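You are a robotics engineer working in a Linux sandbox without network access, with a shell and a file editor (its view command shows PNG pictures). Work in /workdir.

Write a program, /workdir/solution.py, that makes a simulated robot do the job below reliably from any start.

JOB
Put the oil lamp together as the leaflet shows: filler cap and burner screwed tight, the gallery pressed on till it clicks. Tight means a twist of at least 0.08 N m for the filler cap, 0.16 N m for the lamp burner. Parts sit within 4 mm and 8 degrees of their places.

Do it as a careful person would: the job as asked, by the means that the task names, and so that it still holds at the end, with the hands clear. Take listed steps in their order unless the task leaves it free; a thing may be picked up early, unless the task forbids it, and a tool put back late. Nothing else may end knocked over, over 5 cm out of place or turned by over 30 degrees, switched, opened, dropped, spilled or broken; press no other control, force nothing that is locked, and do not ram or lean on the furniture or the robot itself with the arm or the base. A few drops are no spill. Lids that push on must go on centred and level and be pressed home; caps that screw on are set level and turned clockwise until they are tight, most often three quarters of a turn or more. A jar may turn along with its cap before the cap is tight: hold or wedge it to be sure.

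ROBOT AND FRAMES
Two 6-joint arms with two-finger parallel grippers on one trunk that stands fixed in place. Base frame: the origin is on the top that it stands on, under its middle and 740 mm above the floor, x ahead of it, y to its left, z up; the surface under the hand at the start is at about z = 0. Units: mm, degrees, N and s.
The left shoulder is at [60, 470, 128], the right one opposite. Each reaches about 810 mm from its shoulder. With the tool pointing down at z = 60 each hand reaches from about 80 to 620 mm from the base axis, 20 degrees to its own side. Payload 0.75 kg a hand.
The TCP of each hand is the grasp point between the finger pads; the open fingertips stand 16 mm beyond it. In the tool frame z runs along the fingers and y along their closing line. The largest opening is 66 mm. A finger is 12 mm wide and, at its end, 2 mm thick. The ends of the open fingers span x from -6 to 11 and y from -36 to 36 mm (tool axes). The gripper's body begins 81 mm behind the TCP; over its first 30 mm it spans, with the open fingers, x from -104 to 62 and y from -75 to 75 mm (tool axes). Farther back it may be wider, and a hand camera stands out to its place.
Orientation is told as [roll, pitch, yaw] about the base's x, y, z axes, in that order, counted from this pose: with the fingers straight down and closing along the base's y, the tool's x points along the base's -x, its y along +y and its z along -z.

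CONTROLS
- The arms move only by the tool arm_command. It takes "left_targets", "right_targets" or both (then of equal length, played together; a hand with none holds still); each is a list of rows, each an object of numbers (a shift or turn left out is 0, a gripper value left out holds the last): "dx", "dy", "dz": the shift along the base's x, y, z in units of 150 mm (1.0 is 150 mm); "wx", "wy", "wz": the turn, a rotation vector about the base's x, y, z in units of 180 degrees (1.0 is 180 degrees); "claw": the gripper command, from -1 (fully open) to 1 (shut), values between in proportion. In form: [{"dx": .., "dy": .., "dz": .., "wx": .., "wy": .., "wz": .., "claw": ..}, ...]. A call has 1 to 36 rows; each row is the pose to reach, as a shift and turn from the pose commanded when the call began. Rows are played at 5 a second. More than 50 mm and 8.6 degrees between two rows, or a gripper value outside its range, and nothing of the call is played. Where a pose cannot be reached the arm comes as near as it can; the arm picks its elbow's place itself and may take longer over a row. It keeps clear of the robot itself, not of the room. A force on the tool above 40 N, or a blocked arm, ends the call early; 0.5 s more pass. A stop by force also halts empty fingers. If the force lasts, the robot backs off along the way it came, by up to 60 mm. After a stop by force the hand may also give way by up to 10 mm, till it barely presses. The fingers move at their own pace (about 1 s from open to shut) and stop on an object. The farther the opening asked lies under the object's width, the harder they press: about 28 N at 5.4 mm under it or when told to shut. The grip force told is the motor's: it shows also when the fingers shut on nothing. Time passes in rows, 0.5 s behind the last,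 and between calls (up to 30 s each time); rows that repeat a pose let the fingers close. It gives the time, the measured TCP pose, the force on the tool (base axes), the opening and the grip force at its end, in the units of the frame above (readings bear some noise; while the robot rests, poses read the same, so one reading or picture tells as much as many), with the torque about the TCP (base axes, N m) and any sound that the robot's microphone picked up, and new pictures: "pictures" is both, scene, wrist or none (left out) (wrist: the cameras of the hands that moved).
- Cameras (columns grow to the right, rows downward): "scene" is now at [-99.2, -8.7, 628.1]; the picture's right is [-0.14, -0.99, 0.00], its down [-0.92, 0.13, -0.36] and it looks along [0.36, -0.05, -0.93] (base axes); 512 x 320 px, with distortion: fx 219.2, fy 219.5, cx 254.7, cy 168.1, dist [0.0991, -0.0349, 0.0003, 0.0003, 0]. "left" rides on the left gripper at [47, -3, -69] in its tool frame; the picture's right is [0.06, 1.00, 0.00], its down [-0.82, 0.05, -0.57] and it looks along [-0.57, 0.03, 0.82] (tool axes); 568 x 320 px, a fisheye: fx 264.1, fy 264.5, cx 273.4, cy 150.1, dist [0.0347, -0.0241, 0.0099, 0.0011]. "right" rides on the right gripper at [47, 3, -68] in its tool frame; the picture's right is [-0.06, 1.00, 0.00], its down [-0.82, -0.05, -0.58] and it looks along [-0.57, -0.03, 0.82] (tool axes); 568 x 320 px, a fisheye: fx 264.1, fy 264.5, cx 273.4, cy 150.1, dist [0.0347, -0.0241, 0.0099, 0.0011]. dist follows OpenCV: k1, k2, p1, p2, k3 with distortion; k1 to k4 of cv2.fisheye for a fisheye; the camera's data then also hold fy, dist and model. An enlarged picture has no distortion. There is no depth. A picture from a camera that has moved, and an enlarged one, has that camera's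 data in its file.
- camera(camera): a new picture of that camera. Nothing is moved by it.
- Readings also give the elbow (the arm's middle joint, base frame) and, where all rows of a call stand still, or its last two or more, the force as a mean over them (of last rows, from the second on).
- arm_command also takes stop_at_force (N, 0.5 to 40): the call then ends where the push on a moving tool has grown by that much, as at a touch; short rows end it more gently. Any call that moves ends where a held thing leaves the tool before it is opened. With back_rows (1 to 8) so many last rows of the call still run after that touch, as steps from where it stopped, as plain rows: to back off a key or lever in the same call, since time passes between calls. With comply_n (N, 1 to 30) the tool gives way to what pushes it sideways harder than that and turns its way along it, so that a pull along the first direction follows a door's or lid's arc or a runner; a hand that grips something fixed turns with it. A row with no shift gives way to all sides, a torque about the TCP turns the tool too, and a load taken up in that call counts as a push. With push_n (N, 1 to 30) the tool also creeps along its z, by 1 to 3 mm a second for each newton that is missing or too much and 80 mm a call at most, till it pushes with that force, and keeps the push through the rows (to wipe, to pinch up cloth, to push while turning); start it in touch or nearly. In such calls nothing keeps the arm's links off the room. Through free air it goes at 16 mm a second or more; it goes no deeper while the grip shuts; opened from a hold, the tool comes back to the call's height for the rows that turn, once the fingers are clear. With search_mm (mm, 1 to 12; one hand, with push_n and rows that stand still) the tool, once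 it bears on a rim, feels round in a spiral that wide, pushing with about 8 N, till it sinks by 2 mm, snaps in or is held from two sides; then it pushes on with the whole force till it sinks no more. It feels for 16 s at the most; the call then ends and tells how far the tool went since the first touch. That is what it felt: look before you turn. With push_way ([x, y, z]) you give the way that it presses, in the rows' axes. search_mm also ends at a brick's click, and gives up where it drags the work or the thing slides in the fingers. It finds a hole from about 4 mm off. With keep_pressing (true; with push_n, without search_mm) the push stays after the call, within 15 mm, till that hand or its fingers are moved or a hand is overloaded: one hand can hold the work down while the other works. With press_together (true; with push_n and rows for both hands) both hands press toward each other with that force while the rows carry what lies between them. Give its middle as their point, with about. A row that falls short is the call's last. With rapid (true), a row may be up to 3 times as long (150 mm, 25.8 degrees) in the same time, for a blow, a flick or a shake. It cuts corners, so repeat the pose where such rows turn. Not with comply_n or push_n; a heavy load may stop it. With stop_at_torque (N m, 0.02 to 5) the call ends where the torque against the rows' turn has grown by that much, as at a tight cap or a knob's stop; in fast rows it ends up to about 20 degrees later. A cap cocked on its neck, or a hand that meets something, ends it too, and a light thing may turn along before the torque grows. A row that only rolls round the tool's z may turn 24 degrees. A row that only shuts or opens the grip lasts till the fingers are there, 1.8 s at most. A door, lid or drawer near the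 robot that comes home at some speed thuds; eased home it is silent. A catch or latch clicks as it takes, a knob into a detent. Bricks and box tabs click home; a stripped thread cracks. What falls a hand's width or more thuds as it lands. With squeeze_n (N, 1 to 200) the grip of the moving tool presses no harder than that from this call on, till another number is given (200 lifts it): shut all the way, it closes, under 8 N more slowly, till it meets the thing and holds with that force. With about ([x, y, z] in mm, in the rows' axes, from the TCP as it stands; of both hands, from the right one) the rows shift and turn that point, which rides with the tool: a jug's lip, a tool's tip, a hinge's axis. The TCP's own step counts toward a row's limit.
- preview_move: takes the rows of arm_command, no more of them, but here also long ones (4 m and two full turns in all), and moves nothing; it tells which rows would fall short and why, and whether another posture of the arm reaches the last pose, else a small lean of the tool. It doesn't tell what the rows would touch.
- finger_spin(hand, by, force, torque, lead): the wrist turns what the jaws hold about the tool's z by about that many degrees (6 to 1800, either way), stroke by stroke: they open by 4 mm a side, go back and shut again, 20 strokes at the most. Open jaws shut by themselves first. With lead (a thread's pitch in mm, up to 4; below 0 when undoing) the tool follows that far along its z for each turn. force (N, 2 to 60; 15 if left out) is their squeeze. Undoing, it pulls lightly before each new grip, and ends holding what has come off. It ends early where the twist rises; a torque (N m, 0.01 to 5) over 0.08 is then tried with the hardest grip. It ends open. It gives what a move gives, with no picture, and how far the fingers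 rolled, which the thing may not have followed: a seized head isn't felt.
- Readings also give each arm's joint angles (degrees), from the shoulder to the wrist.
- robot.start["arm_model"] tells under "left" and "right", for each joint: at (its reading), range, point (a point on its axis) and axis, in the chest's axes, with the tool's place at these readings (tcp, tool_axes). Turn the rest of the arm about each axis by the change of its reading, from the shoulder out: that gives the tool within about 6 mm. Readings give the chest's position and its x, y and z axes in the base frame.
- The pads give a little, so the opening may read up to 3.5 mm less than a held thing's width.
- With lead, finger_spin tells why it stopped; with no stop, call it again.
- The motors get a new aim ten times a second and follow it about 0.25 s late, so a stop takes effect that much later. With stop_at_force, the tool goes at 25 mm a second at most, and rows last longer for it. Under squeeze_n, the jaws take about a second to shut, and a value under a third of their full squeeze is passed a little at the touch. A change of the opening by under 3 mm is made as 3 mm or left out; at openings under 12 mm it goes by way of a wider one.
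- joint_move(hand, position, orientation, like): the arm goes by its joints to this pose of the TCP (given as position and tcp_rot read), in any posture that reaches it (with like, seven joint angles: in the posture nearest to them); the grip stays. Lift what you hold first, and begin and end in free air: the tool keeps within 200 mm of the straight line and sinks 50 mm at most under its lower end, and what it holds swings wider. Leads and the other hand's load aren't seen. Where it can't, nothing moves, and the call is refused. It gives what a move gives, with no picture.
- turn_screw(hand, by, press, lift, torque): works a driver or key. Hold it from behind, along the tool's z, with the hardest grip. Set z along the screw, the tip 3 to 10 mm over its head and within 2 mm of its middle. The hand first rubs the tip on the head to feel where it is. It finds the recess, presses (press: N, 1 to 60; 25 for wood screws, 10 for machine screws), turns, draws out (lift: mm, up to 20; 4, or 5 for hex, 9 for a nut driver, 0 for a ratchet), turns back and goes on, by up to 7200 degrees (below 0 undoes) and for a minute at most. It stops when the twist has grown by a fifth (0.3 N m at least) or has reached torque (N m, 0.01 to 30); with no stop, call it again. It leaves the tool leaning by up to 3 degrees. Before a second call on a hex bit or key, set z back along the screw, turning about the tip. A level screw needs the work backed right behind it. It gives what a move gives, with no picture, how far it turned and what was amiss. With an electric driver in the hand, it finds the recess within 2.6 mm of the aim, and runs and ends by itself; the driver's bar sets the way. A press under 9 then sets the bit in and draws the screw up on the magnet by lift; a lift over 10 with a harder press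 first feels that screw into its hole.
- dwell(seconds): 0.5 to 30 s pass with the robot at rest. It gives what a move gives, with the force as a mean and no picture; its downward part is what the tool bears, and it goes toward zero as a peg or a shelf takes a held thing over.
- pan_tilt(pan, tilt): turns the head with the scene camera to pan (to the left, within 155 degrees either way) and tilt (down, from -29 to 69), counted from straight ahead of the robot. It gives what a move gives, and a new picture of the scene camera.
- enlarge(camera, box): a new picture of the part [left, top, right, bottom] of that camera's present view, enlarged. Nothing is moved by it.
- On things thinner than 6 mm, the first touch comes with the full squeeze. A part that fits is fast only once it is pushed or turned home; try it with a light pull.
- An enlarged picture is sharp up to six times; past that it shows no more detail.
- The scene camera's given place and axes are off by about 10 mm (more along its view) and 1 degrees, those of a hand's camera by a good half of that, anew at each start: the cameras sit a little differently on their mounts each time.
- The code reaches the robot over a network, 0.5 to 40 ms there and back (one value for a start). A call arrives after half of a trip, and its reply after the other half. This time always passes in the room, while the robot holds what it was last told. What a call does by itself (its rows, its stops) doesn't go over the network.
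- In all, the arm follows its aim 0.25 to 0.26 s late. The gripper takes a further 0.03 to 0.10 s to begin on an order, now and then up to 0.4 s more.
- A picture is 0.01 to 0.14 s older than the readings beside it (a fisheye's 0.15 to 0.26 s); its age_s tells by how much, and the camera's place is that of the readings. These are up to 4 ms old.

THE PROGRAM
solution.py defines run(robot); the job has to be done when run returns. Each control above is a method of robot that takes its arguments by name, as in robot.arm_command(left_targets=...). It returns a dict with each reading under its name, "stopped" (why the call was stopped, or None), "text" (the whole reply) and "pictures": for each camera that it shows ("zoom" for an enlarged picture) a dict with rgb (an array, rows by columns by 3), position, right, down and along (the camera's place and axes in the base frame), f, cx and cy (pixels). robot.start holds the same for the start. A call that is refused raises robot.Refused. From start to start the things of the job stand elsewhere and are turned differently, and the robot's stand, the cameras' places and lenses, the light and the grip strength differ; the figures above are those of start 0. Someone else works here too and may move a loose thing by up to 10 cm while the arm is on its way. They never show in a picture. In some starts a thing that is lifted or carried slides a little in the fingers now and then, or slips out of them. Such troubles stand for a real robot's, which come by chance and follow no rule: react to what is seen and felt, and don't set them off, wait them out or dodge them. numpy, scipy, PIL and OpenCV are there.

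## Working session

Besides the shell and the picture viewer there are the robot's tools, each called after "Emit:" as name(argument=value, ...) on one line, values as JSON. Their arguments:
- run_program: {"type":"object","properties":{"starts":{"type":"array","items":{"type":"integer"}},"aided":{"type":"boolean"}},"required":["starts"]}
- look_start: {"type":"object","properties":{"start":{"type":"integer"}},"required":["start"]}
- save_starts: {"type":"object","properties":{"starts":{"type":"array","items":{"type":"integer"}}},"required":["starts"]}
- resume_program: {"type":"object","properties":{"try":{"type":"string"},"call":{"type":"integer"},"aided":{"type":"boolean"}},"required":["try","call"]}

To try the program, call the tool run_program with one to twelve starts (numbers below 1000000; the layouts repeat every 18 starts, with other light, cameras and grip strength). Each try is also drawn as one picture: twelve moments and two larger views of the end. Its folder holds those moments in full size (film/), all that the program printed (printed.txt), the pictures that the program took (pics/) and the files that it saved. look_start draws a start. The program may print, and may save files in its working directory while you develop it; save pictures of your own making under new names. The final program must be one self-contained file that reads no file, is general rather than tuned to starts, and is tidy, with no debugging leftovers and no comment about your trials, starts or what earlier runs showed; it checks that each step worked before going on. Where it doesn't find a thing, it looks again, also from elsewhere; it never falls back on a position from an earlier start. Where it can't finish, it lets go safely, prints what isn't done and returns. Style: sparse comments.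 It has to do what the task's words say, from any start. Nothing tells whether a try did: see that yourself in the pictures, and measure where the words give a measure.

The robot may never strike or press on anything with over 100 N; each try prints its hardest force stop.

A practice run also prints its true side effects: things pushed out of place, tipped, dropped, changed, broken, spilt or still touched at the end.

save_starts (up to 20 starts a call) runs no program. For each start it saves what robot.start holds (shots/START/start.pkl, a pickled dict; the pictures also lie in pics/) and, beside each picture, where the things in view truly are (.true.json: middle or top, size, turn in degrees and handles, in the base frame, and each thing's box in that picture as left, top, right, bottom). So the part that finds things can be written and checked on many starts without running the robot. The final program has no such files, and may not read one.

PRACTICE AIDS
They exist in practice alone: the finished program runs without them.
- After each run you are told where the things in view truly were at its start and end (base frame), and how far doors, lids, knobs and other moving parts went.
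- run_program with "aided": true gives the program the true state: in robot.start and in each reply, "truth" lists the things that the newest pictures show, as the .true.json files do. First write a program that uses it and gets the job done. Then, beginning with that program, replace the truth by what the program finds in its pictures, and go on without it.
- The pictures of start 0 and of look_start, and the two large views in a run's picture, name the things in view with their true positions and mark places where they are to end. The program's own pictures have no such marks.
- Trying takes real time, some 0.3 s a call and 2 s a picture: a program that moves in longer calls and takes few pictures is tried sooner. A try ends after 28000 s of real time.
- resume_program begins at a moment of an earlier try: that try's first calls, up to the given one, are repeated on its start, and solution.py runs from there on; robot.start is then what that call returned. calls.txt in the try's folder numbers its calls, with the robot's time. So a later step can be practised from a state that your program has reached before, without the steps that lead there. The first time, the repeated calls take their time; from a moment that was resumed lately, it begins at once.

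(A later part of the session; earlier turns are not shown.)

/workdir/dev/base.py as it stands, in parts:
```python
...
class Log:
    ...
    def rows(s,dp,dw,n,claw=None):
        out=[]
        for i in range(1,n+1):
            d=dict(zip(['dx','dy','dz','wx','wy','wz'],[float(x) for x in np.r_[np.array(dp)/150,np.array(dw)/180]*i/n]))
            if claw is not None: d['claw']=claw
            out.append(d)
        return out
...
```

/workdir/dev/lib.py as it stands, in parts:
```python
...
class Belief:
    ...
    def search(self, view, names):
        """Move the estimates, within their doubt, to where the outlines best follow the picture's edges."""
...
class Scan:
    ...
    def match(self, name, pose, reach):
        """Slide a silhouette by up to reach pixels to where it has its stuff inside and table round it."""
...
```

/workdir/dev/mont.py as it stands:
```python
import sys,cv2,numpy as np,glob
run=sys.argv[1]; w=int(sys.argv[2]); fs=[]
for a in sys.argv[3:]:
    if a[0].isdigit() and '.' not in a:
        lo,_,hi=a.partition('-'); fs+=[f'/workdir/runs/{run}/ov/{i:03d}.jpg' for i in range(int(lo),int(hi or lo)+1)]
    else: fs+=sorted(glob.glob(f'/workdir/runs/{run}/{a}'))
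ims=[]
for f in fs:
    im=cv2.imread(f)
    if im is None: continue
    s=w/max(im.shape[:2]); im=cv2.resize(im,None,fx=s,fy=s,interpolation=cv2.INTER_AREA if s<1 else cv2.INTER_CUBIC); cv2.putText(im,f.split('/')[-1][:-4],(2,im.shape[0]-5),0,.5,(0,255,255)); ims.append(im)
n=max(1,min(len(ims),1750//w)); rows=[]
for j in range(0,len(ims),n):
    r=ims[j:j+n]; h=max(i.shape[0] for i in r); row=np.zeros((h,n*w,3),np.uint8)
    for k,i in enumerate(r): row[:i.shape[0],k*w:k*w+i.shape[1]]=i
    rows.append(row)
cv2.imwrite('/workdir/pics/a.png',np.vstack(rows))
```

Emit:
run_program(starts=[38,45], aided=true)

```text
start 38: the program ran to its end; ended at 798 s after 554 calls; force stops 0; side effects: none; picture: runs/038_start38/film.png
truly, at the start (base frame, mm): iron lamp stand middle [166.0, 43.0, 13.0], turned -88.0 degrees; brass lamp font middle [68.0, 289.0, 30.0], turned 86.0 degrees; shade ring middle [238.0, 289.0, 6.0], turned -92.0 degrees; flame spreader middle [25.0, 124.0, 16.0], turned -21.0 degrees; glass chimney middle [328.0, 20.0, 75.0], turned -177.0 degrees; green lamp shade middle [275.0, -266.0, 44.0], turned 145.0 degrees; filler cap middle [150.0, -97.0, 8.0], turned 52.0 degrees; lamp burner middle [323.0, -67.0, 14.0], turned 148.0 degrees; chimney gallery middle [38.0, -137.0, 14.0], turned -170.0 degrees; oil lamp leaflet middle [460.0, 273.0, 133.0], turned -90.0 degrees; drilled block middle [283.0, 180.0, 10.0], turned -90.0 degrees
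truly, at the end (base frame, mm): iron lamp stand middle [166.0, 44.0, 13.0], turned -88.0 degrees; brass lamp font middle [166.0, 44.0, 40.0], turned 4.0 degrees; shade ring middle [166.0, 44.0, 92.0], turned -64.0 degrees; flame spreader middle [25.0, 124.0, 16.0], turned -21.0 degrees; glass chimney middle [328.0, 20.0, 75.0], turned -177.0 degrees; green lamp shade middle [275.0, -266.0, 44.0], turned 145.0 degrees; filler cap middle [215.0, 48.0, 62.0], turned 57.0 degrees; lamp burner middle [159.0, 42.0, 96.0], turned -66.0 degrees; chimney gallery middle [38.0, -137.0, 14.0], turned -170.0 degrees; oil lamp leaflet middle [460.0, 273.0, 133.0], turned -90.0 degrees; drilled block middle [283.0, 180.0, 10.0], turned -90.0 degrees
   [57] bearings 107s
   errs {'sta': [1.0, 4.0], 'fon': [-1.0, 4.0], 'cap': [2.0, 4.0], 'bur': [9.0, 7.0], 'rin': [-1.0, 5.0], 'wic': [609.0, 233.0], 'spr': [0.0, 2.0], 'gal': [3.0, 3.0], 'chi': [2.0, 6.0], 'sha': [4.0, 4.0]}
   [60] grasp font left 0
The font is on.
   [107] 58s truth [166.0, 42.0, 40.0] t0 [10.0, 70.0] est [167.5  46.6  40. ]
   [108] grasp cap left 0
The cap bore a twist of 0.23 N m.
The cap bore a twist of 0.19 N m.
The cap is on.
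   [238] 178s truth [203.0, 74.0, 62.0] t0 [54.0, 69.0] est [202.   80.5  61.3]
   [239] grasp burner right 128
   [271] grasp burner right 62
   [301] grasp burner right 0
Trying again: things have been moved.
   [304] ov60
   [307] grasp burner right 0
The burner bore a twist of 0.23 N m.
The burner bore a twist of 0.20 N m.
The burner is on.
   [475] 283s truth [159.0, 42.0, 96.0] t0 [62.0, 130.0] est [168.3  46.9  96.8]
   [477] grasp ring left 0
The ring is on.
   [528] 70s truth [166.0, 44.0, 92.0] t0 [86.0, 98.0] est [169.   46.5  92.8]
Trying again: no way to take the wick.
   [529] ov96
Trying again: no way to take the wick.
   [532] ov96
Trying again: no way to take the wick.
   [535] ov96
Trying again: no way to take the wick.
   [538] ov96
Trying again: no way to take the wick.
   [541] ov96
Trying again: no way to take the wick.
   [544] ov96
Trying again: no way to take the wick.
   [547] ov96
Giving up: no way to take the wick.
Not put on: wick, spreader, gallery, chimney, shade.
   [550] ov96
total 840s, robot 798.2, calls 554

start 45: the program ran to its end; ended at 1548 s after 1425 calls; force stops 0; side effects: none; picture: runs/038_start45/film.png
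truly, at the start (base frame, mm): iron lamp stand middle [456.0, 51.0, 13.0], turned -98.0 degrees; brass lamp font middle [299.0, 259.0, 30.0], turned -83.0 degrees; shade ring middle [466.0, 321.0, 6.0], turned -11.0 degrees; round wick middle [225.0, -222.0, 13.0], turned -151.0 degrees; flame spreader middle [312.0, 113.0, 16.0], turned 122.0 degrees; glass chimney middle [422.0, -143.0, 75.0], turned 9.0 degrees; green lamp shade middle [452.0, -273.0, 44.0], turned 106.0 degrees; filler cap middle [215.0, 70.0, 8.0], turned 150.0 degrees; lamp burner middle [338.0, -82.0, 14.0], turned 50.0 degrees; chimney gallery middle [290.0, 10.0, 14.0], turned 142.0 degrees; drilled block middle [483.0, 180.0, 10.0], turned -90.0 degrees; oil lamp leaflet middle [662.0, 320.0, 133.0], turned -90.0 degrees
truly, at the end (base frame, mm): iron lamp stand middle [425.0, 70.0, 13.0], turned -95.0 degrees; brass lamp font middle [424.0, 69.0, 40.0], turned 83.0 degrees; shade ring middle [424.0, 69.0, 92.0], turned -63.0 degrees; round wick middle [185.0, -237.0, 13.0], turned -135.0 degrees; flame spreader middle [312.0, 113.0, 16.0], turned 122.0 degrees; glass chimney middle [422.0, -143.0, 75.0], turned 9.0 degrees; green lamp shade middle [452.0, -273.0, 44.0], turned 106.0 degrees; filler cap middle [430.0, 119.0, 62.0], turned 127.0 degrees; lamp burner middle [422.0, 76.0, 96.0], turned -168.0 degrees; chimney gallery middle [290.0, 10.0, 14.0], turned 142.0 degrees
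   [32] bearings 56s
   errs {'sta': [-4.0, -3.0], 'fon': [-3.0, -2.0], 'cap': [-4.0, -2.0], 'bur': [-5.0, -9.0], 'rin': [-2.0, -3.0], 'wic': [-7.0, -2.0], 'spr': [-4.0, -2.0], 'gal': [-4.0, -2.0], 'chi': [-6.0, -4.0], 'sha': [-7.0, -4.0]}
   [81] grasp font left 0
The font is on.
   [122] 55s truth [423.0, 70.0, 40.0] t0 [10.0, 70.0] est [417.6  68.   40. ]
   [123] grasp cap left 0
The cap bore a twist of 0.11 N m.
The cap bore a twist of 0.26 N m.
The cap is on.
   [261] 173s truth [392.0, 108.0, 62.0] t0 [54.0, 69.0] est [385.3 103.6  60.5]
   [262] grasp burner right 109
   [295] grasp burner right 66
   [323] grasp burner left 0
The burner bore a twist of 0.18 N m.
The burner bore a twist of 0.20 N m.
The burner is on.
   [492] 268s truth [422.0, 76.0, 96.0] t0 [62.0, 130.0] est [419.4  64.8  95.9]
   [494] grasp ring left 10
The ring is on.
   [543] 64s truth [424.0, 69.0, 92.0] t0 [86.0, 98.0] est [419.6  63.8  91.7]
   [544] grasp wick right 40
Trying again: things have been moved.
   [556] ov99
   [559] grasp wick right 180
   [588] grasp wick right 180
   [620] grasp wick right 180
   [649] grasp wick right 180
Trying again: no way to take the wick.
   [678] ov115
   [681] grasp wick right 180
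   [711] grasp wick right 180
   [742] grasp wick right 180
   [772] grasp wick right 180
Trying again: no way to take the wick.
   [802] ov131
   [805] grasp wick right 180
   [834] grasp wick right 180
   [864] grasp wick right 180
   [894] grasp wick right 180
Trying again: no way to take the wick.
   [924] ov147
   [927] grasp wick right 180
   [958] grasp wick right 180
   [989] grasp wick right 180
   [1019] grasp wick right 180
Trying again: no way to take the wick.
   [1048] ov162
   [1051] grasp wick right 180
   [1081] grasp wick right 180
   [1113] grasp wick right 180
   [1144] grasp wick right 180
Trying again: no way to take the wick.
   [1172] ov177
   [1175] grasp wick right 180
   [1205] grasp wick right 180
   [1236] grasp wick right 180
   [1267] grasp wick right 180
Trying again: no way to take the wick.
   [1296] ov193
   [1299] grasp wick right 180
   [1329] grasp wick right 180
   [1361] grasp wick right 180
   [1392] grasp wick right 180
Giving up: no way to take the wick.
Not put on: wick, spreader, gallery, chimney, shade.
   [1422] ov209
total 1495s, robot 1548.4, calls 1425
```

```bash
cd /workdir; ls runs/038_start38 runs/038_start38/pics | head -40; grep -n "ov[0-9]" runs/038_start38/calls.log | head -40 | cut -c1-150
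```

```text
runs/038_start38:
calls.log
calls.txt
ck_burner.pkl
ck_cap.pkl
ck_font.pkl
ck_ring.pkl
ck_wick.pkl
film
film.png
moves.pkl
ov
pics
printed.txt
solution.py

runs/038_start38/pics:
000_left.json
000_left.png
000_right.json
000_right.png
000_scene.json
000_scene.png
004_scene.json
004_scene.png
005_zoom.json
005_zoom.png
006_zoom.json
006_zoom.png
007_zoom.json
007_zoom.png
008_zoom.json
008_zoom.png
009_zoom.json
009_zoom.png
010_zoom.json
010_zoom.png
011_zoom.json
011_zoom.png
014_zoom.json
10:   ov1 scene f640 sta96 sha88
11:   ov2 scene f640 sta95 fon90 cap97 bur84 rin96 spr87 gal92 chi82 sha87
13:   ov3 left f355 lef99
16:   ov4 left f267 sta93 fon90 bur63 rin99 spr96 chi87 sha89
19:   ov5 left f267 sta98 cap98 bur87 gal89 chi78 sha84
22:   ov6 left f267 sta89 fon92 bur75 rin95 spr100 chi87 sha92
25:   ov7 left f267 sta98 fon96 bur52 rin96 spr95 chi71
29:   ov8 left f267 sta96 fon94 cap99 rin99 spr87
33:   ov9 right f355 rig100
36:   ov10 right f267 sta94 cap97 bur81 gal78 chi59 sha65
39:   ov11 right f267 sta86 cap89 bur81 rin63 gal72 chi67 sha63
42:   ov12 right f267 sta75 fon70 cap77 bur72 rin73 gal55 chi62 sha71
45:   ov13 right f267 sta98 fon76 cap96 bur81 rin85 gal75 chi59
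48:   ov14 right f267 sta89 cap92 bur76 spr92 gal65 sha74
63:   ov15 right f349 bur73 wic33 chi64 sha77
73:   ov16 left f349 sta95 fon87 rin98 wic74 spr45
78:   ov17 scene f1152 fon84
83:   ov18 left f507 fon85 rin100
84:   ov19 left f507 fon85 rin100
87:   ov20 left f411 fon81 rin100
88:   ov21 left f411 fon81 rin100
102:   ov22 left f323 sta97 fon80
103:   ov23 left f323 sta98 fon80
109:   ov24 left f324 sta100 fon80
110:   ov25 left f324 sta100 fon80
113:   ov26 right f627 sta82 fon59
114:   ov27 right f627 sta83 fon55
136:   ov28 left f322 sta99 fon79
137:   ov29 left f322 sta99 fon79
140:   ov30 right f626 sta99 fon53
141:   ov31 right f626 sta100 fon52
146:   ov32 left f492 sta98 fon84
147:   ov33 left f492 sta99 fon84
156:   ov34 left f1248 cap92
159:   ov35 left f947 cap93
173:   ov36 left f850 fon91 cap96
179:   ov37 left f877 fon91 cap94
182:   ov38 right f1279 fon67 cap89
186:   ov39 left f873 fon94 cap95
189:   ov40 right f1451 fon68 cap95
```

View /workdir/runs/038_start38/film.png

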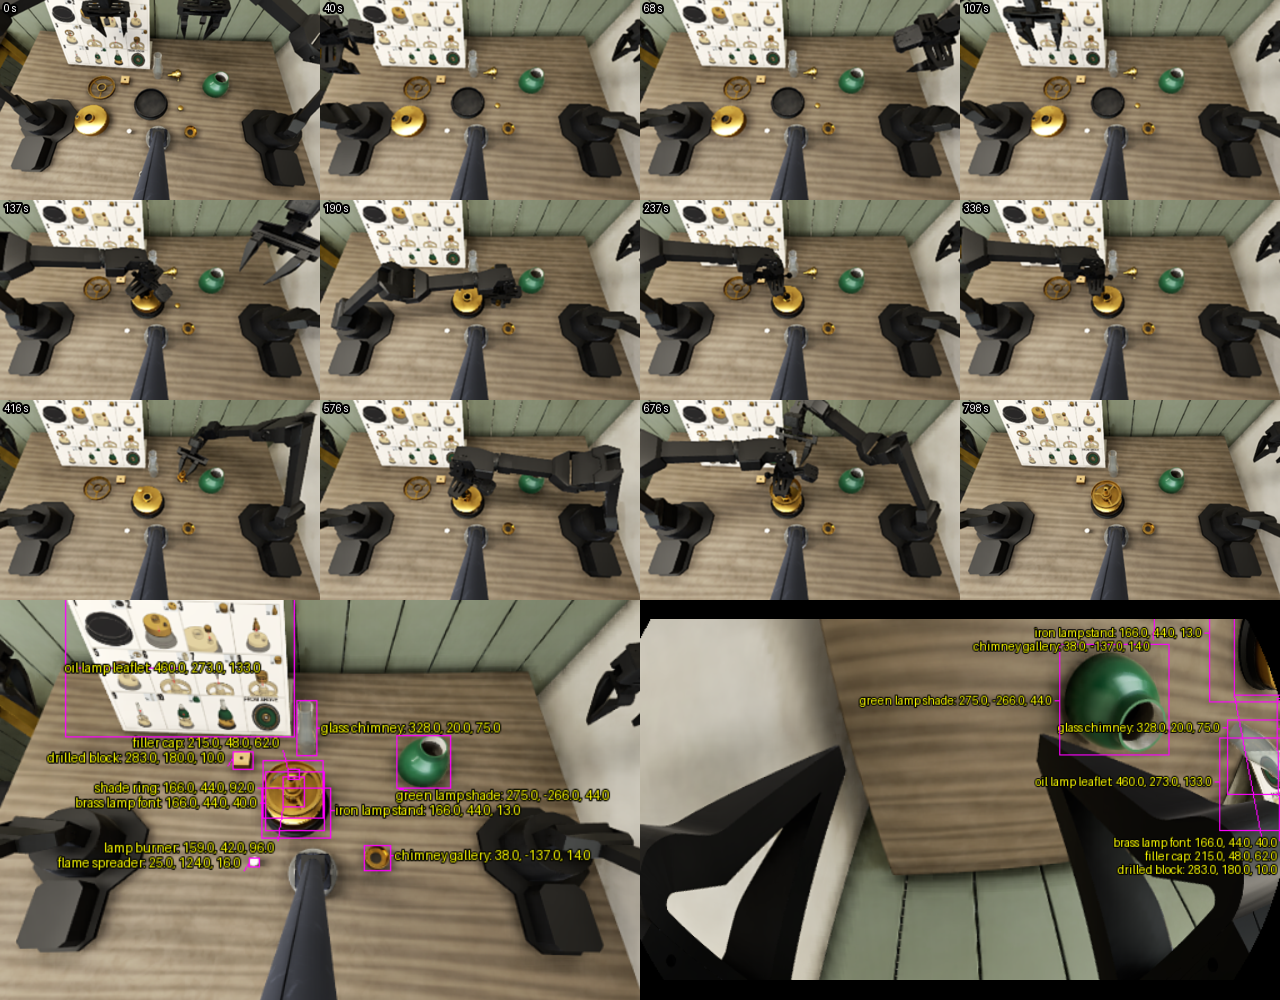

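```bash
cd /workdir && cat > dev/log.py <<'EOF'
import sys,re,numpy as np
from scipy.spatial.transform import Rotation
run,lo,hi=sys.argv[1],int(sys.argv[2]),int(sys.argv[3]); n=0; flt=sys.argv[4] if len(sys.argv)>4 else ''
for l in open(f'/workdir/runs/{run}/calls.log'):
    m=re.match(r'(\d+) ',l)
    if m: n=int(m[1])
    if lo<=n<=hi:
        l=l.rstrip().replace("arm_command {'left_targets': ",'L').replace("arm_command {'right_targets': ",'R').replace(', ',',').replace('[]','').replace("'",'').replace('; the commanded pose is now the measured one','')
        if 'enlarge' in l: continue
        if re.search(flt,l): print(l[:230])
EOF
python3 dev/log.py 038_start45 350 492 'torque|dwell|^[0-9]+ [LR][2-9]|squeeze|joint' | cut -c1-170
```

```text
# joint burner left [0.4 4.1 0.1] truth [418.0,74.0,101.0] t0 [67.0,135.0] est [419.3  64.8 100. ]
# joint burner right [0.4 4.7 0.3] truth [418.0,74.0,101.0] t0 [67.0,135.0] est [419.3  65.  100.6]
375 L9,stop_at_torque: 0.12} 469.2 [423.1,66.6,109.1] [0.9,0.0,-115.0] F [-7.4,7.3,8.1] T [-0.08,0.11,0.08] o 30.1 33.3 
378 L9,stop_at_torque: 0.12} 473.0 [423.0,67.1,108.7] [0.1,0.9,175.2] F [-8.9,9.7,7.7] T [-0.1,0.01,0.06] o 30.1 33.1 
379 L2} 473.9 [423.0,67.8,108.5] [-0.2,0.7,175.3] F [-5.6,5.8,-4.2] T [-0.14,-0.23,-0.03] o 45.1 0.0 
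380 R26} 479.7 [220.8,-451.3,271.5] [2.4,-2.4,-1.1] F [2.0,0.8,-4.8] T [-0.04,-0.26,-0.05] o 65.9 0.0 
381 L8} 481.9 [422.4,67.1,107.8] [0.5,-0.7,-35.3] F [-1.4,0.6,-3.3] T [-0.16,-0.16,0.03] o 45.1 0.0 
382 L8} 484.0 [422.1,67.2,108.1] [-0.7,0.3,114.6] F [6.9,-5.7,2.2] T [0.14,0.19,0.0] o 45.1 0.1 
# joint burner left [0.1 3.6 0.2] truth [432.0,70.0,100.0] t0 [66.0,134.0] est [419.5  64.8  99.5]
395 L2,squeeze_n: 200} 494.9 [423.3,68.1,111.1] [-0.6,0.8,114.5] F [-7.0,8.7,-0.7] T [-0.15,-0.27,-0.02] o 30.1 33.3 
399 L19,stop_at_torque: 0.12} 502.9 [423.8,66.6,110.3] [0.1,-2.1,-34.6] F [-2.3,4.4,1.5] T [-0.31,0.14,0.07] o 30.1 32.7 
402 L19,stop_at_torque: 0.12} 508.8 [423.2,67.1,108.8] [1.2,2.0,175.2] F [1.9,-0.3,5.8] T [-0.01,0.09,0.11] o 30.1 33.1 
403 L2} 509.7 [422.5,67.2,109.3] [1.1,1.8,175.0] F [-6.0,6.4,-3.0] T [-0.17,-0.24,-0.04] o 45.1 0.1 
404 L8} 511.8 [421.8,66.3,106.6] [0.2,-2.4,-35.2] F [-2.6,3.6,-2.9] T [-0.17,-0.21,-0.02] o 45.1 0.1 
405 L8} 514.0 [421.7,65.2,112.3] [-1.2,2.1,114.5] F [6.3,-6.9,2.2] T [0.16,0.21,-0.04] o 45.1 0.1 
406 L9} 516.3 [423.9,68.3,118.9] [-0.9,0.6,114.6] F [1.6,-1.5,3.2] T [0.2,0.17,-0.03] o 45.1 0.0 
# joint burner left [0.2 2.2 0.3] truth [428.0,75.0,99.0] t0 [65.0,133.0] est [419.6  64.8  98.1]
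413 L2,squeeze_n: 200} 521.0 [423.6,67.0,113.0] [-0.8,0.4,114.7] F [-9.8,12.0,-6.6] T [-0.21,-0.18,0.01] o 29.8 32.6 
417 L19,stop_at_torque: 0.12} 529.9 [423.7,67.2,108.7] [0.5,-2.0,-34.6] F [5.3,-5.9,11.6] T [0.09,0.42,0.06] o 30.1 33.2 
418 L19,stop_at_torque: 0.12} 534.2 [423.9,67.0,108.4] [0.7,1.6,175.4] F [-8.3,10.2,-2.7] T [-0.03,-0.09,0.03] o 30.1 33.1 
419 L2} 535.1 [423.8,66.8,108.4] [0.8,1.5,175.1] F [-2.3,2.2,-1.8] T [-0.06,-0.09,-0.02] o 45.1 0.1 
420 L8} 537.3 [424.0,66.3,107.1] [0.4,-2.0,-34.8] F [7.4,-8.9,1.9] T [0.16,0.21,-0.01] o 45.1 0.1 
421 L8} 539.5 [422.9,65.8,112.2] [-1.1,1.5,114.7] F [2.2,-2.8,1.2] T [0.23,0.14,-0.01] o 45.1 0.0 
422 L8} 541.6 [424.5,67.3,113.2] [-1.0,0.3,115.0] F [2.7,-0.9,3.5] T [0.18,0.23,-0.02] o 45.1 0.1 
# joint burner left [0.2 0.6 0.3] truth [421.0,75.0,98.0] t0 [64.0,132.0] est [419.6  64.8  96.6]
425 L2,squeeze_n: 200} 543.5 [423.5,67.9,108.2] [-0.9,0.0,115.0] F [4.3,-3.5,-0.4] T [0.13,-0.07,-0.03] o 30.1 33.2 
431 L20,stop_at_torque: 0.12} 553.1 [423.9,67.1,107.2] [0.8,-1.8,-36.7] F [6.9,-7.6,10.7] T [0.01,0.39,0.07] o 30.1 33.2 
436 L20,stop_at_torque: 0.12} 560.7 [423.2,67.0,106.5] [0.7,1.8,170.3] F [-2.0,3.4,3.9] T [-0.09,-0.15,0.06] o 30.1 32.5 
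437 L2} 561.6 [423.0,66.9,106.1] [0.8,1.7,170.2] F [-1.7,3.1,-2.3] T [-0.08,-0.18,-0.01] o 45.1 0.1 
438 L8} 563.7 [422.4,67.2,102.9] [0.5,-2.0,-37.8] F [5.5,-4.9,1.0] T [0.05,0.1,0.0] o 45.1 0.4 
439 L8} 565.9 [421.1,66.2,107.9] [-1.0,1.5,114.7] F [-4.2,4.3,-2.7] T [-0.14,-0.09,-0.01] o 45.1 0.1 
440 L9} 568.2 [423.9,68.3,115.9] [-1.0,0.2,115.0] F [2.5,-1.2,3.6] T [0.21,0.15,-0.02] o 45.1 0.0 
# joint burner left [ 0.2 -0.3  0.3] truth [416.0,70.0,96.0] t0 [62.0,130.0] est [419.2  65.4  95.7]
443 L2,squeeze_n: 200} 570.6 [423.0,67.8,108.3] [-0.7,0.2,115.0] F [-3.0,3.2,0.2] T [-0.07,-0.2,-0.02] o 29.8 32.7 
447 L20,stop_at_torque: 0.12} 575.0 [422.9,67.7,108.2] [-1.2,0.1,78.8] F [-0.3,1.0,-0.5] T [-0.16,0.07,-0.1] o 29.8 33.3 [stopped in row 6 (left hand): the torque grew by
450 L2} 577.6 [423.7,67.2,108.0] [-1.4,0.3,75.8] F [4.6,-5.9,7.6] T [0.32,0.19,0.25] o 29.8 33.1 
451 dwell {seconds: 0.5} 
452 L2} 579.5 [423.7,67.3,108.0] [-1.7,0.4,70.7] F [-2.5,2.1,3.0] T [0.0,0.07,0.25] o 29.8 32.9 
453 dwell {seconds: 0.5} 
454 L2} 581.4 [423.7,67.3,108.0] [-1.7,0.3,65.4] F [-1.6,0.8,1.8] T [0.02,0.11,0.21] o 29.8 32.8 
455 dwell {seconds: 0.5} 
456 L2} 583.3 [423.6,67.3,108.0] [-1.7,0.2,60.7] F [-1.6,1.1,3.2] T [-0.01,0.07,0.18] o 29.8 32.9 
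457 dwell {seconds: 0.5} 
458 L2} 585.2 [423.3,67.6,108.0] [-1.5,0.1,54.9] F [-9.2,9.6,0.0] T [-0.26,-0.24,0.11] o 29.8 32.6 
459 dwell {seconds: 0.5} 
460 L2} 587.1 [423.4,65.7,112.0] [-1.7,0.9,55.1] F [1.0,-2.3,-3.6] T [-0.03,-0.06,-0.02] o 44.8 0.0 
461 L2} 588.1 [425.2,66.5,112.3] [-1.7,1.2,85.0] F [10.0,-11.1,0.9] T [0.15,0.21,-0.05] o 44.8 0.1 
462 L2} 589.1 [425.0,66.6,112.6] [-1.6,1.6,115.3] F [0.9,-0.8,-3.3] T [-0.21,-0.08,0.0] o 44.8 0.0 
463 L9} 591.4 [425.5,66.8,128.2] [-2.0,1.6,115.9] F [2.8,-3.1,3.5] T [0.16,0.15,-0.01] o 44.8 0.1 
# joint burner left [0.2 0.2 0.1] truth [420.0,75.0,96.0] t0 [62.0,130.0] est [419.5  65.   96.1]
474 L2,squeeze_n: 200} 599.0 [423.0,67.9,104.5] [-0.6,0.2,115.4] F [7.8,-6.8,1.4] T [0.06,0.24,-0.06] o 30.4 32.9 
480 L2} 603.5 [423.1,67.7,104.4] [-1.0,1.1,111.5] F [-3.6,6.1,0.7] T [-0.33,-0.03,0.16] o 30.4 33.1 
481 dwell {seconds: 0.5} 
482 L2} 605.4 [423.1,67.7,104.4] [-1.2,1.0,106.9] F [6.9,-5.6,6.9] T [0.06,0.51,0.3] o 30.4 33.0 
483 dwell {seconds: 0.5} 
484 L2} 607.3 [423.0,68.0,104.4] [-1.2,0.7,101.4] F [1.3,-1.0,2.7] T [0.03,0.35,0.16] o 30.4 33.1 
485 dwell {seconds: 0.5} 
486 L2} 609.2 [423.2,67.6,104.6] [-1.4,0.7,96.2] F [-7.4,8.5,1.1] T [-0.29,0.03,0.13] o 30.4 33.4 
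487 dwell {seconds: 0.5} 
488 L2} 611.2 [423.0,68.2,104.6] [-1.3,0.3,90.8] F [-1.5,2.0,0.5] T [0.12,0.15,0.03] o 30.4 33.1 
489 dwell {seconds: 0.5} 
490 L2} 613.1 [422.9,68.1,104.2] [-1.5,0.1,90.5] F [-2.5,3.7,-2.7] T [-0.24,-0.16,-0.01] o 45.4 0.0 
```

```bash
cd /workdir && python3 dev/log.py 038_start45 544 590 '^ |^#'; python3 dev/mont.py 038_start38 430 15 16 2>/dev/null; cp pics/a.png pics/b.png; python3 dev/mont.py 038_start45 430 'pics/55*.png' 99 2>/dev/null; python3 - <<'EOF'
import cv2,numpy as np
a,b=cv2.imread('/workdir/pics/a.png'),cv2.imread('/workdir/pics/b.png'); w=max(a.shape[1],b.shape[1])
cv2.imwrite('/workdir/pics/a.png',np.vstack([np.pad(x,((0,0),(0,w-x.shape[1]),(0,0))) for x in (a,b)]))
EOF
```

```text
# grasp wick
   ov99 scene f640 sta89 fon78 bur76 rin85 wic96 spr85 gal89 chi81 sha79
# recover 99 ir/dev/lib.py",line 2016,in attempt |     self.fetch(name) |     ~~~~~~~~~~^^^^^^ |   File "/workdir/dev/lib.py",line 1794,in fetch |     return self.take(name,plan) |            ~~~~~~~~~^^^^^^^^^^^^ |   File "/workd
# grasp wick
   ov100 right f1049 wic98
   ov101 right f776 wic93
   ov102 right f843 wic84
   ov103 right f843 wic84
# grasp wick
```

View /workdir/pics/a.png

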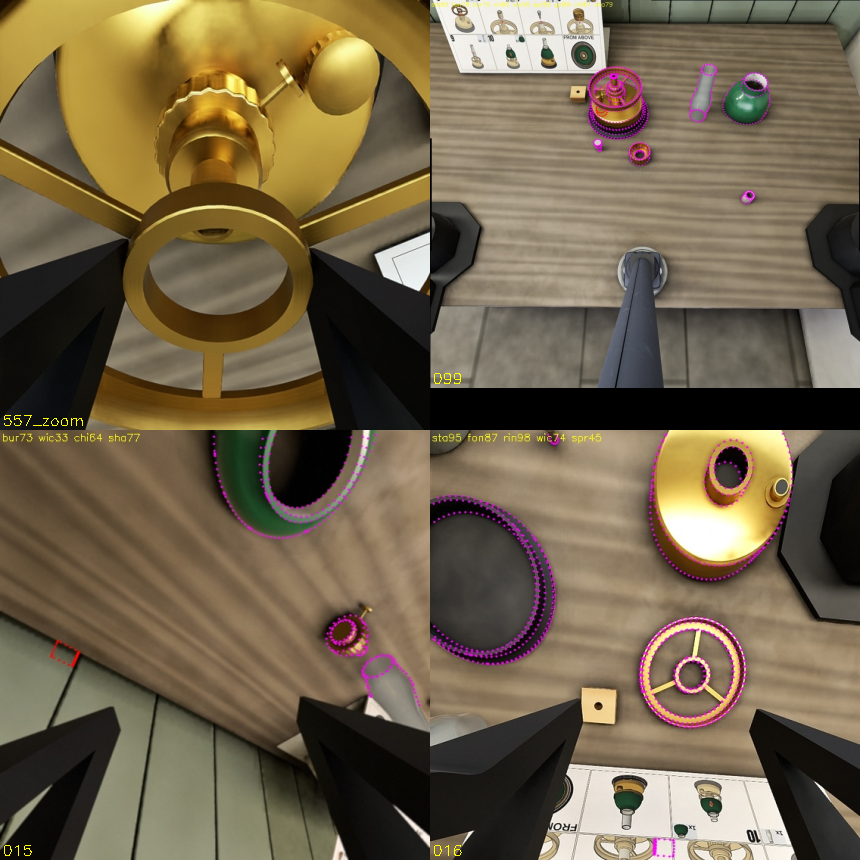

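```bash
cd /workdir && python3 dev/log.py 038_start45 262 300 '^ |^#|squeeze|^2[78]' | cut -c1-150;  python3 dev/log.py 038_start38 239 272 '^ |^#|squeeze' | cut -c1-150
```

```text
# grasp burner
   ov50 right f771 bur81 chi76
   ov51 right f771 bur81 chi80
   ov52 right f631 bur83 chi68
   ov53 right f631 bur82 chi68
270 R1} 346.8 [317.8,-73.4,42.0] [-9.6,0.7,-5.6] F [0.7,3.1,3.5] T [-0.2,0.18,-0.02] o 57.9 0.0 
271 R1} 347.5 [318.8,-74.3,38.6] [-9.6,0.3,-5.5] F [1.4,2.9,2.6] T [-0.2,0.18,-0.03] o 57.9 0.1 
272 R1} 348.2 [318.6,-74.5,37.4] [-9.5,0.3,-5.5] F [1.9,3.0,2.8] T [-0.24,0.17,0.0] o 57.9 0.1 
273 R1} 348.9 [318.0,-75.1,35.2] [-9.6,0.3,-5.4] F [2.0,0.0,2.9] T [-0.21,0.14,0.0] o 57.9 0.0 
274 R1} 349.6 [317.9,-74.8,34.2] [-9.5,0.3,-5.5] F [1.1,2.1,2.4] T [-0.17,0.08,0.0] o 57.9 0.0 
275 R1} 350.4 [317.4,-75.0,33.6] [-9.4,0.5,-5.6] F [1.7,2.9,3.1] T [-0.24,0.07,0.01] o 57.9 0.1 
276 R1} 351.1 [316.9,-75.7,31.2] [-9.4,0.5,-5.6] F [1.6,4.8,5.4] T [-0.2,0.09,0.03] o 57.9 0.0 
277 R1} 352.0 [317.5,-75.0,30.7] [-9.2,0.4,-5.8] F [0.6,2.7,5.7] T [-0.1,0.19,0.02] o 57.9 0.0 
278 R1} 352.7 [317.6,-74.9,30.2] [-9.1,0.3,-5.9] F [3.3,8.1,11.1] T [0.02,0.24,-0.02] o 57.6 0.1 
279 R1} 353.4 [317.7,-75.1,30.0] [-9.0,0.2,-5.9] F [5.1,9.3,14.2] T [0.1,0.28,0.02] o 57.6 0.1 
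280 R1} 354.1 [317.7,-75.0,30.0] [-8.9,0.2,-5.8] F [4.5,8.7,14.7] T [0.09,0.22,0.0] o 57.6 0.0 
281 R2,squeeze_n: 200} 355.6 [318.2,-75.0,32.3] [-8.7,0.0,-5.8] F [0.0,-1.0,0.6] T [0.11,-0.12,-0.03] o 42.6 32.9 
282 R8} 357.7 [317.4,-75.6,58.2] [-9.0,0.1,-5.5] F [0.2,-0.9,-6.0] T [0.2,-0.18,0.03] o 42.6 32.5 
283 R9} 360.0 [224.2,-114.3,66.6] [4.2,-1.4,19.0] F [4.4,9.8,-1.9] T [-0.27,0.06,0.0] o 42.6 33.0 
   ov54 right f682 bur87
285 R9} 362.6 [224.0,-116.2,43.8] [4.7,-2.3,20.3] F [-0.4,3.2,3.2] T [-0.24,0.1,0.03] o 42.6 32.6 
286 R1} 363.3 [225.4,-117.0,42.0] [4.3,-2.5,19.8] F [0.5,0.7,4.0] T [-0.24,0.17,-0.05] o 42.6 32.6 
287 R1} 364.0 [223.6,-116.5,38.9] [4.6,-2.0,19.8] F [-1.0,-0.3,1.4] T [-0.16,0.04,0.01] o 42.6 32.9 
288 R1} 364.7 [224.0,-116.4,37.6] [4.6,-1.9,19.8] F [0.3,1.1,2.9] T [-0.23,0.08,0.02] o 42.6 33.1 
289 R1} 365.5 [224.3,-115.8,35.4] [4.6,-1.9,19.8] F [0.8,0.9,3.2] T [-0.28,0.08,0.02] o 42.6 33.0 
# grasp burner
   ov55 right f619 bur72
   ov56 right f619 bur72
   ov57 right f451 bur74
   ov58 right f451 bur75
# grasp burner
   ov48 right f898 bur76 chi69
   ov49 right f898 bur77 chi67
   ov50 right f747 bur82 chi57
   ov51 right f747 bur82 chi57
257 R2,squeeze_n: 200} 367.4 [328.6,-82.0,25.8] [-3.1,-17.4,92.0] F [-2.9,-2.6,0.2] T [0.14,-0.01,-0.06] o 42.3 32.8 
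   ov52 right f766 sta97 bur83 chi60
   ov53 right f766 sta98 bur82 chi58
# grasp burner
```

```bash
cd /workdir && cat > dev/m2.py <<'EOF'
import sys,cv2,numpy as np,glob
# m2.py width run:ov[,ov|a-b|glob] ...
w=int(sys.argv[1]); ims=[]
for a in sys.argv[2:]:
    run,items=a.split(':'); run=glob.glob(f'/workdir/runs/{run.replace("_","_start")}')[0]
    for it in items.split(','):
        if it[0].isdigit() and '.' not in it:
            lo,_,hi=it.partition('-'); fs=[f'{run}/ov/{i:03d}.jpg' for i in range(int(lo),int(hi or lo)+1)]
        else: fs=sorted(glob.glob(f'{run}/{it}'))
        for f in fs:
            im=cv2.imread(f)
            if im is None: continue
            s=w/max(im.shape[:2]); im=cv2.resize(im,None,fx=s,fy=s,interpolation=cv2.INTER_AREA if s<1 else cv2.INTER_CUBIC); cv2.putText(im,f.split('/')[-1][:-4],(2,im.shape[0]-5),0,.5,(0,255,255)); ims.append(im)
n=max(1,min(len(ims),1500//w)); rows=[]
for j in range(0,len(ims),n):
    r=ims[j:j+n]; h=max(i.shape[0] for i in r); row=np.zeros((h,n*w,3),np.uint8)
    for k,i in enumerate(r): row[:i.shape[0],k*w:k*w+i.shape[1]]=i
    rows.append(row)
cv2.imwrite('/workdir/pics/a.png',np.vstack(rows))
EOF
python3 dev/m2.py 360 038_45:50,52,54,55 038_38:48,50,52,54
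```

```text
(no output)
```

View /workdir/pics/a.png

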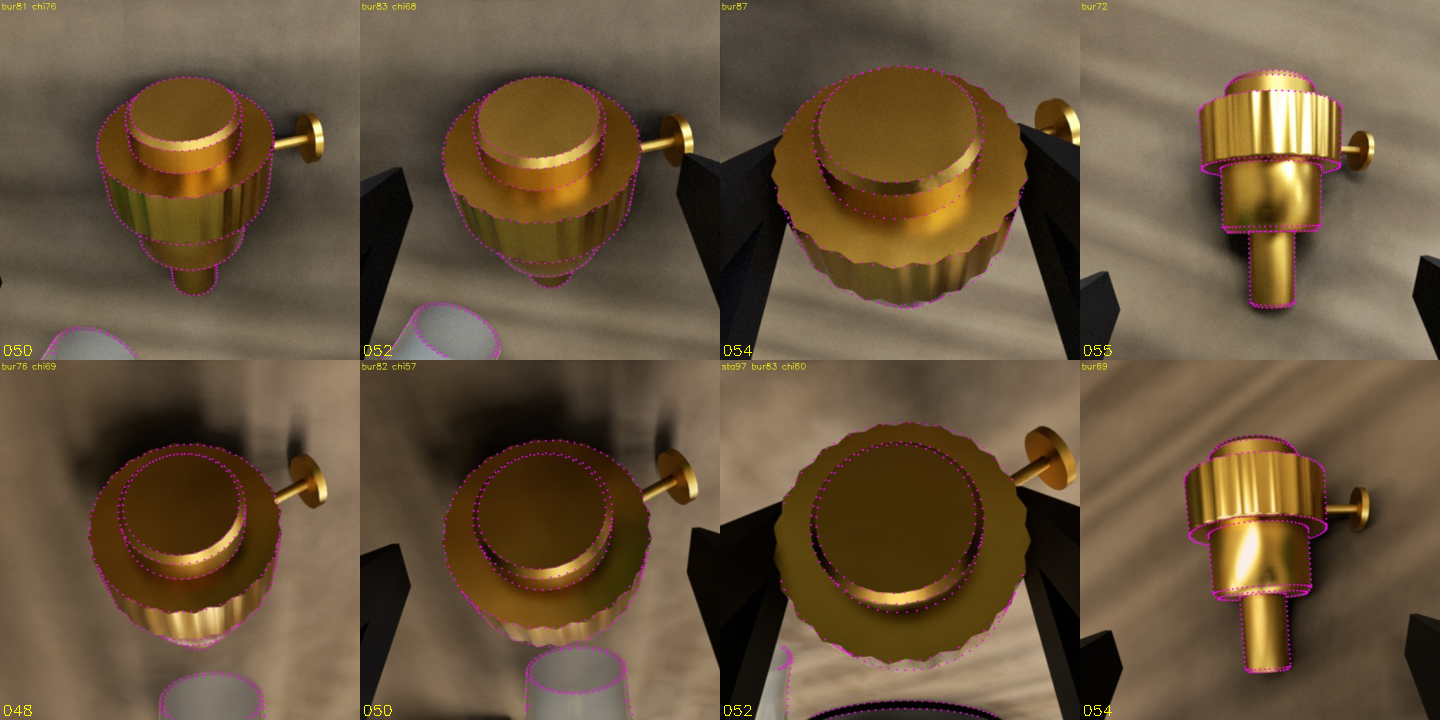

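```bash
cd /workdir && python3 dev/log.py 038_start38 290 312 '^ |^#|^30' | cut -c1-150; python3 dev/log.py 038_start45 544 560 '.' | cut -c1-120; sed -n '545,560p' runs/038_start45/calls.txt | cut -c1-150;  ls runs/038_start45/pics | sed -n '190,215p' | tr '\n' ' '
```

```text
300 R11} 422.9 [341.5,-150.4,53.9] [8.6,-58.7,143.3] F [-9.4,-3.5,1.4] T [0.09,-0.22,-0.21] o 45.1 0.0 
# grasp burner
302 R36} 430.7 [302.6,-118.8,97.7] [-3.8,-3.0,29.9] F [1.1,1.0,3.5] T [-0.22,0.18,0.01] o 66.0 0.0 
   ov60 scene f699 sta89 fon87 cap76 bur74 chi89 sha92
# recover 60 ir/dev/lib.py",line 2016,in attempt |     self.fetch(name) |     ~~~~~~~~~~^^^^^^ |   File "/workdir/dev/lib.py",line 1794,in fetch |    
305 L1} 432.0 [211.5,456.8,274.4] [-0.1,0.3,-4.8] F [3.1,-2.0,4.4] T [-0.02,0.1,0.0] o 65.8 0.1 
306 R1} 432.8 [301.9,-118.0,97.4] [-3.5,-3.0,29.9] F [2.1,5.8,1.7] T [-0.19,0.06,-0.02] o 66.0 0.0 
# grasp burner
308 R26} 438.6 [367.0,-138.2,97.0] [2.5,3.6,-179.9] F [1.3,2.4,3.4] T [-0.16,0.17,-0.09] o 66.0 0.1 
   ov61 right f866 bur77
   ov62 right f866 bur78
   ov63 right f639 bur77
   ov64 right f639 bur77
# grasp wick
545 L15} 675.2 [213.1,464.1,273.6] [0.3,-0.6,0.5] F [6.0,-0.9,3.8] T [-0.05,-0.26,0.0] o 65.6 0.0 
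546 R24} 680.6 [171.0,-230.6,63.5] [4.1,-37.0,11.4] F [0.4,-0.2,4.9] T [-0.15,-0.1,-0.18] o 65.9 0.1 
549 R18} 685.5 [221.1,-452.2,270.9] [2.3,-2.9,-1.2] F [2.5,0.6,-5.4] T [-0.02,-0.27,0.0] o 65.9 0.1 
550 pan_tilt {pan: 0.0,tilt: 69.0} 
   ov99 scene f640 sta89 fon78 bur76 rin85 wic96 spr85 gal89 chi81 sha79
# recover 99 ir/dev/lib.py",line 2016,in attempt |     self.fetch(name) |     ~~~~~~~~~~^^^^^^ |   File "/workdir/dev/li
557 L1} 689.0 [210.8,465.2,272.8] [0.3,-0.5,0.9] F [2.6,-0.8,0.5] T [-0.02,-0.08,0.01] o 65.6 0.0 
558 R1} 689.7 [221.2,-453.1,272.0] [2.4,-3.1,-1.3] F [0.6,2.1,-1.7] T [0.05,-0.04,-0.01] o 65.9 0.1 
# grasp wick
560 R17} 696.5 [167.2,-234.6,83.5] [1.0,-3.6,74.3] F [0.0,0.2,4.3] T [-0.25,0.05,0.05] o 65.9 0.0 
545 675.2 s arm_command
546 680.6 s arm_command
547 680.6 s enlarge
548 680.7 s enlarge
549 685.5 s arm_command
550 686.5 s pan_tilt
551 686.5 s enlarge
552 686.5 s enlarge
553 686.6 s enlarge
554 686.6 s enlarge
555 686.6 s enlarge
556 686.7 s enlarge
557 689.0 s arm_command
558 689.7 s arm_command
559 689.8 s enlarge
560 696.5 s arm_command
1379_zoom.png 138_zoom.json 138_zoom.png 1390_zoom.json 1390_zoom.png 1392_zoom.json 1392_zoom.png 1393_zoom.json 1393_zoom.png 1395_zoom.json 1395_zoom.png 139_zoom.json 139_zoom.png 1410_zoom.json 1410_zoom.png 1422_zoom.json 1422_zoom.png 1424_zoom.json 1424_zoom.png 1425_zoom.json 1425_zoom.png 1427_zoom.json 1427_zoom.png 143_zoom.json 143_zoom.png 1442_zoom.json 
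```

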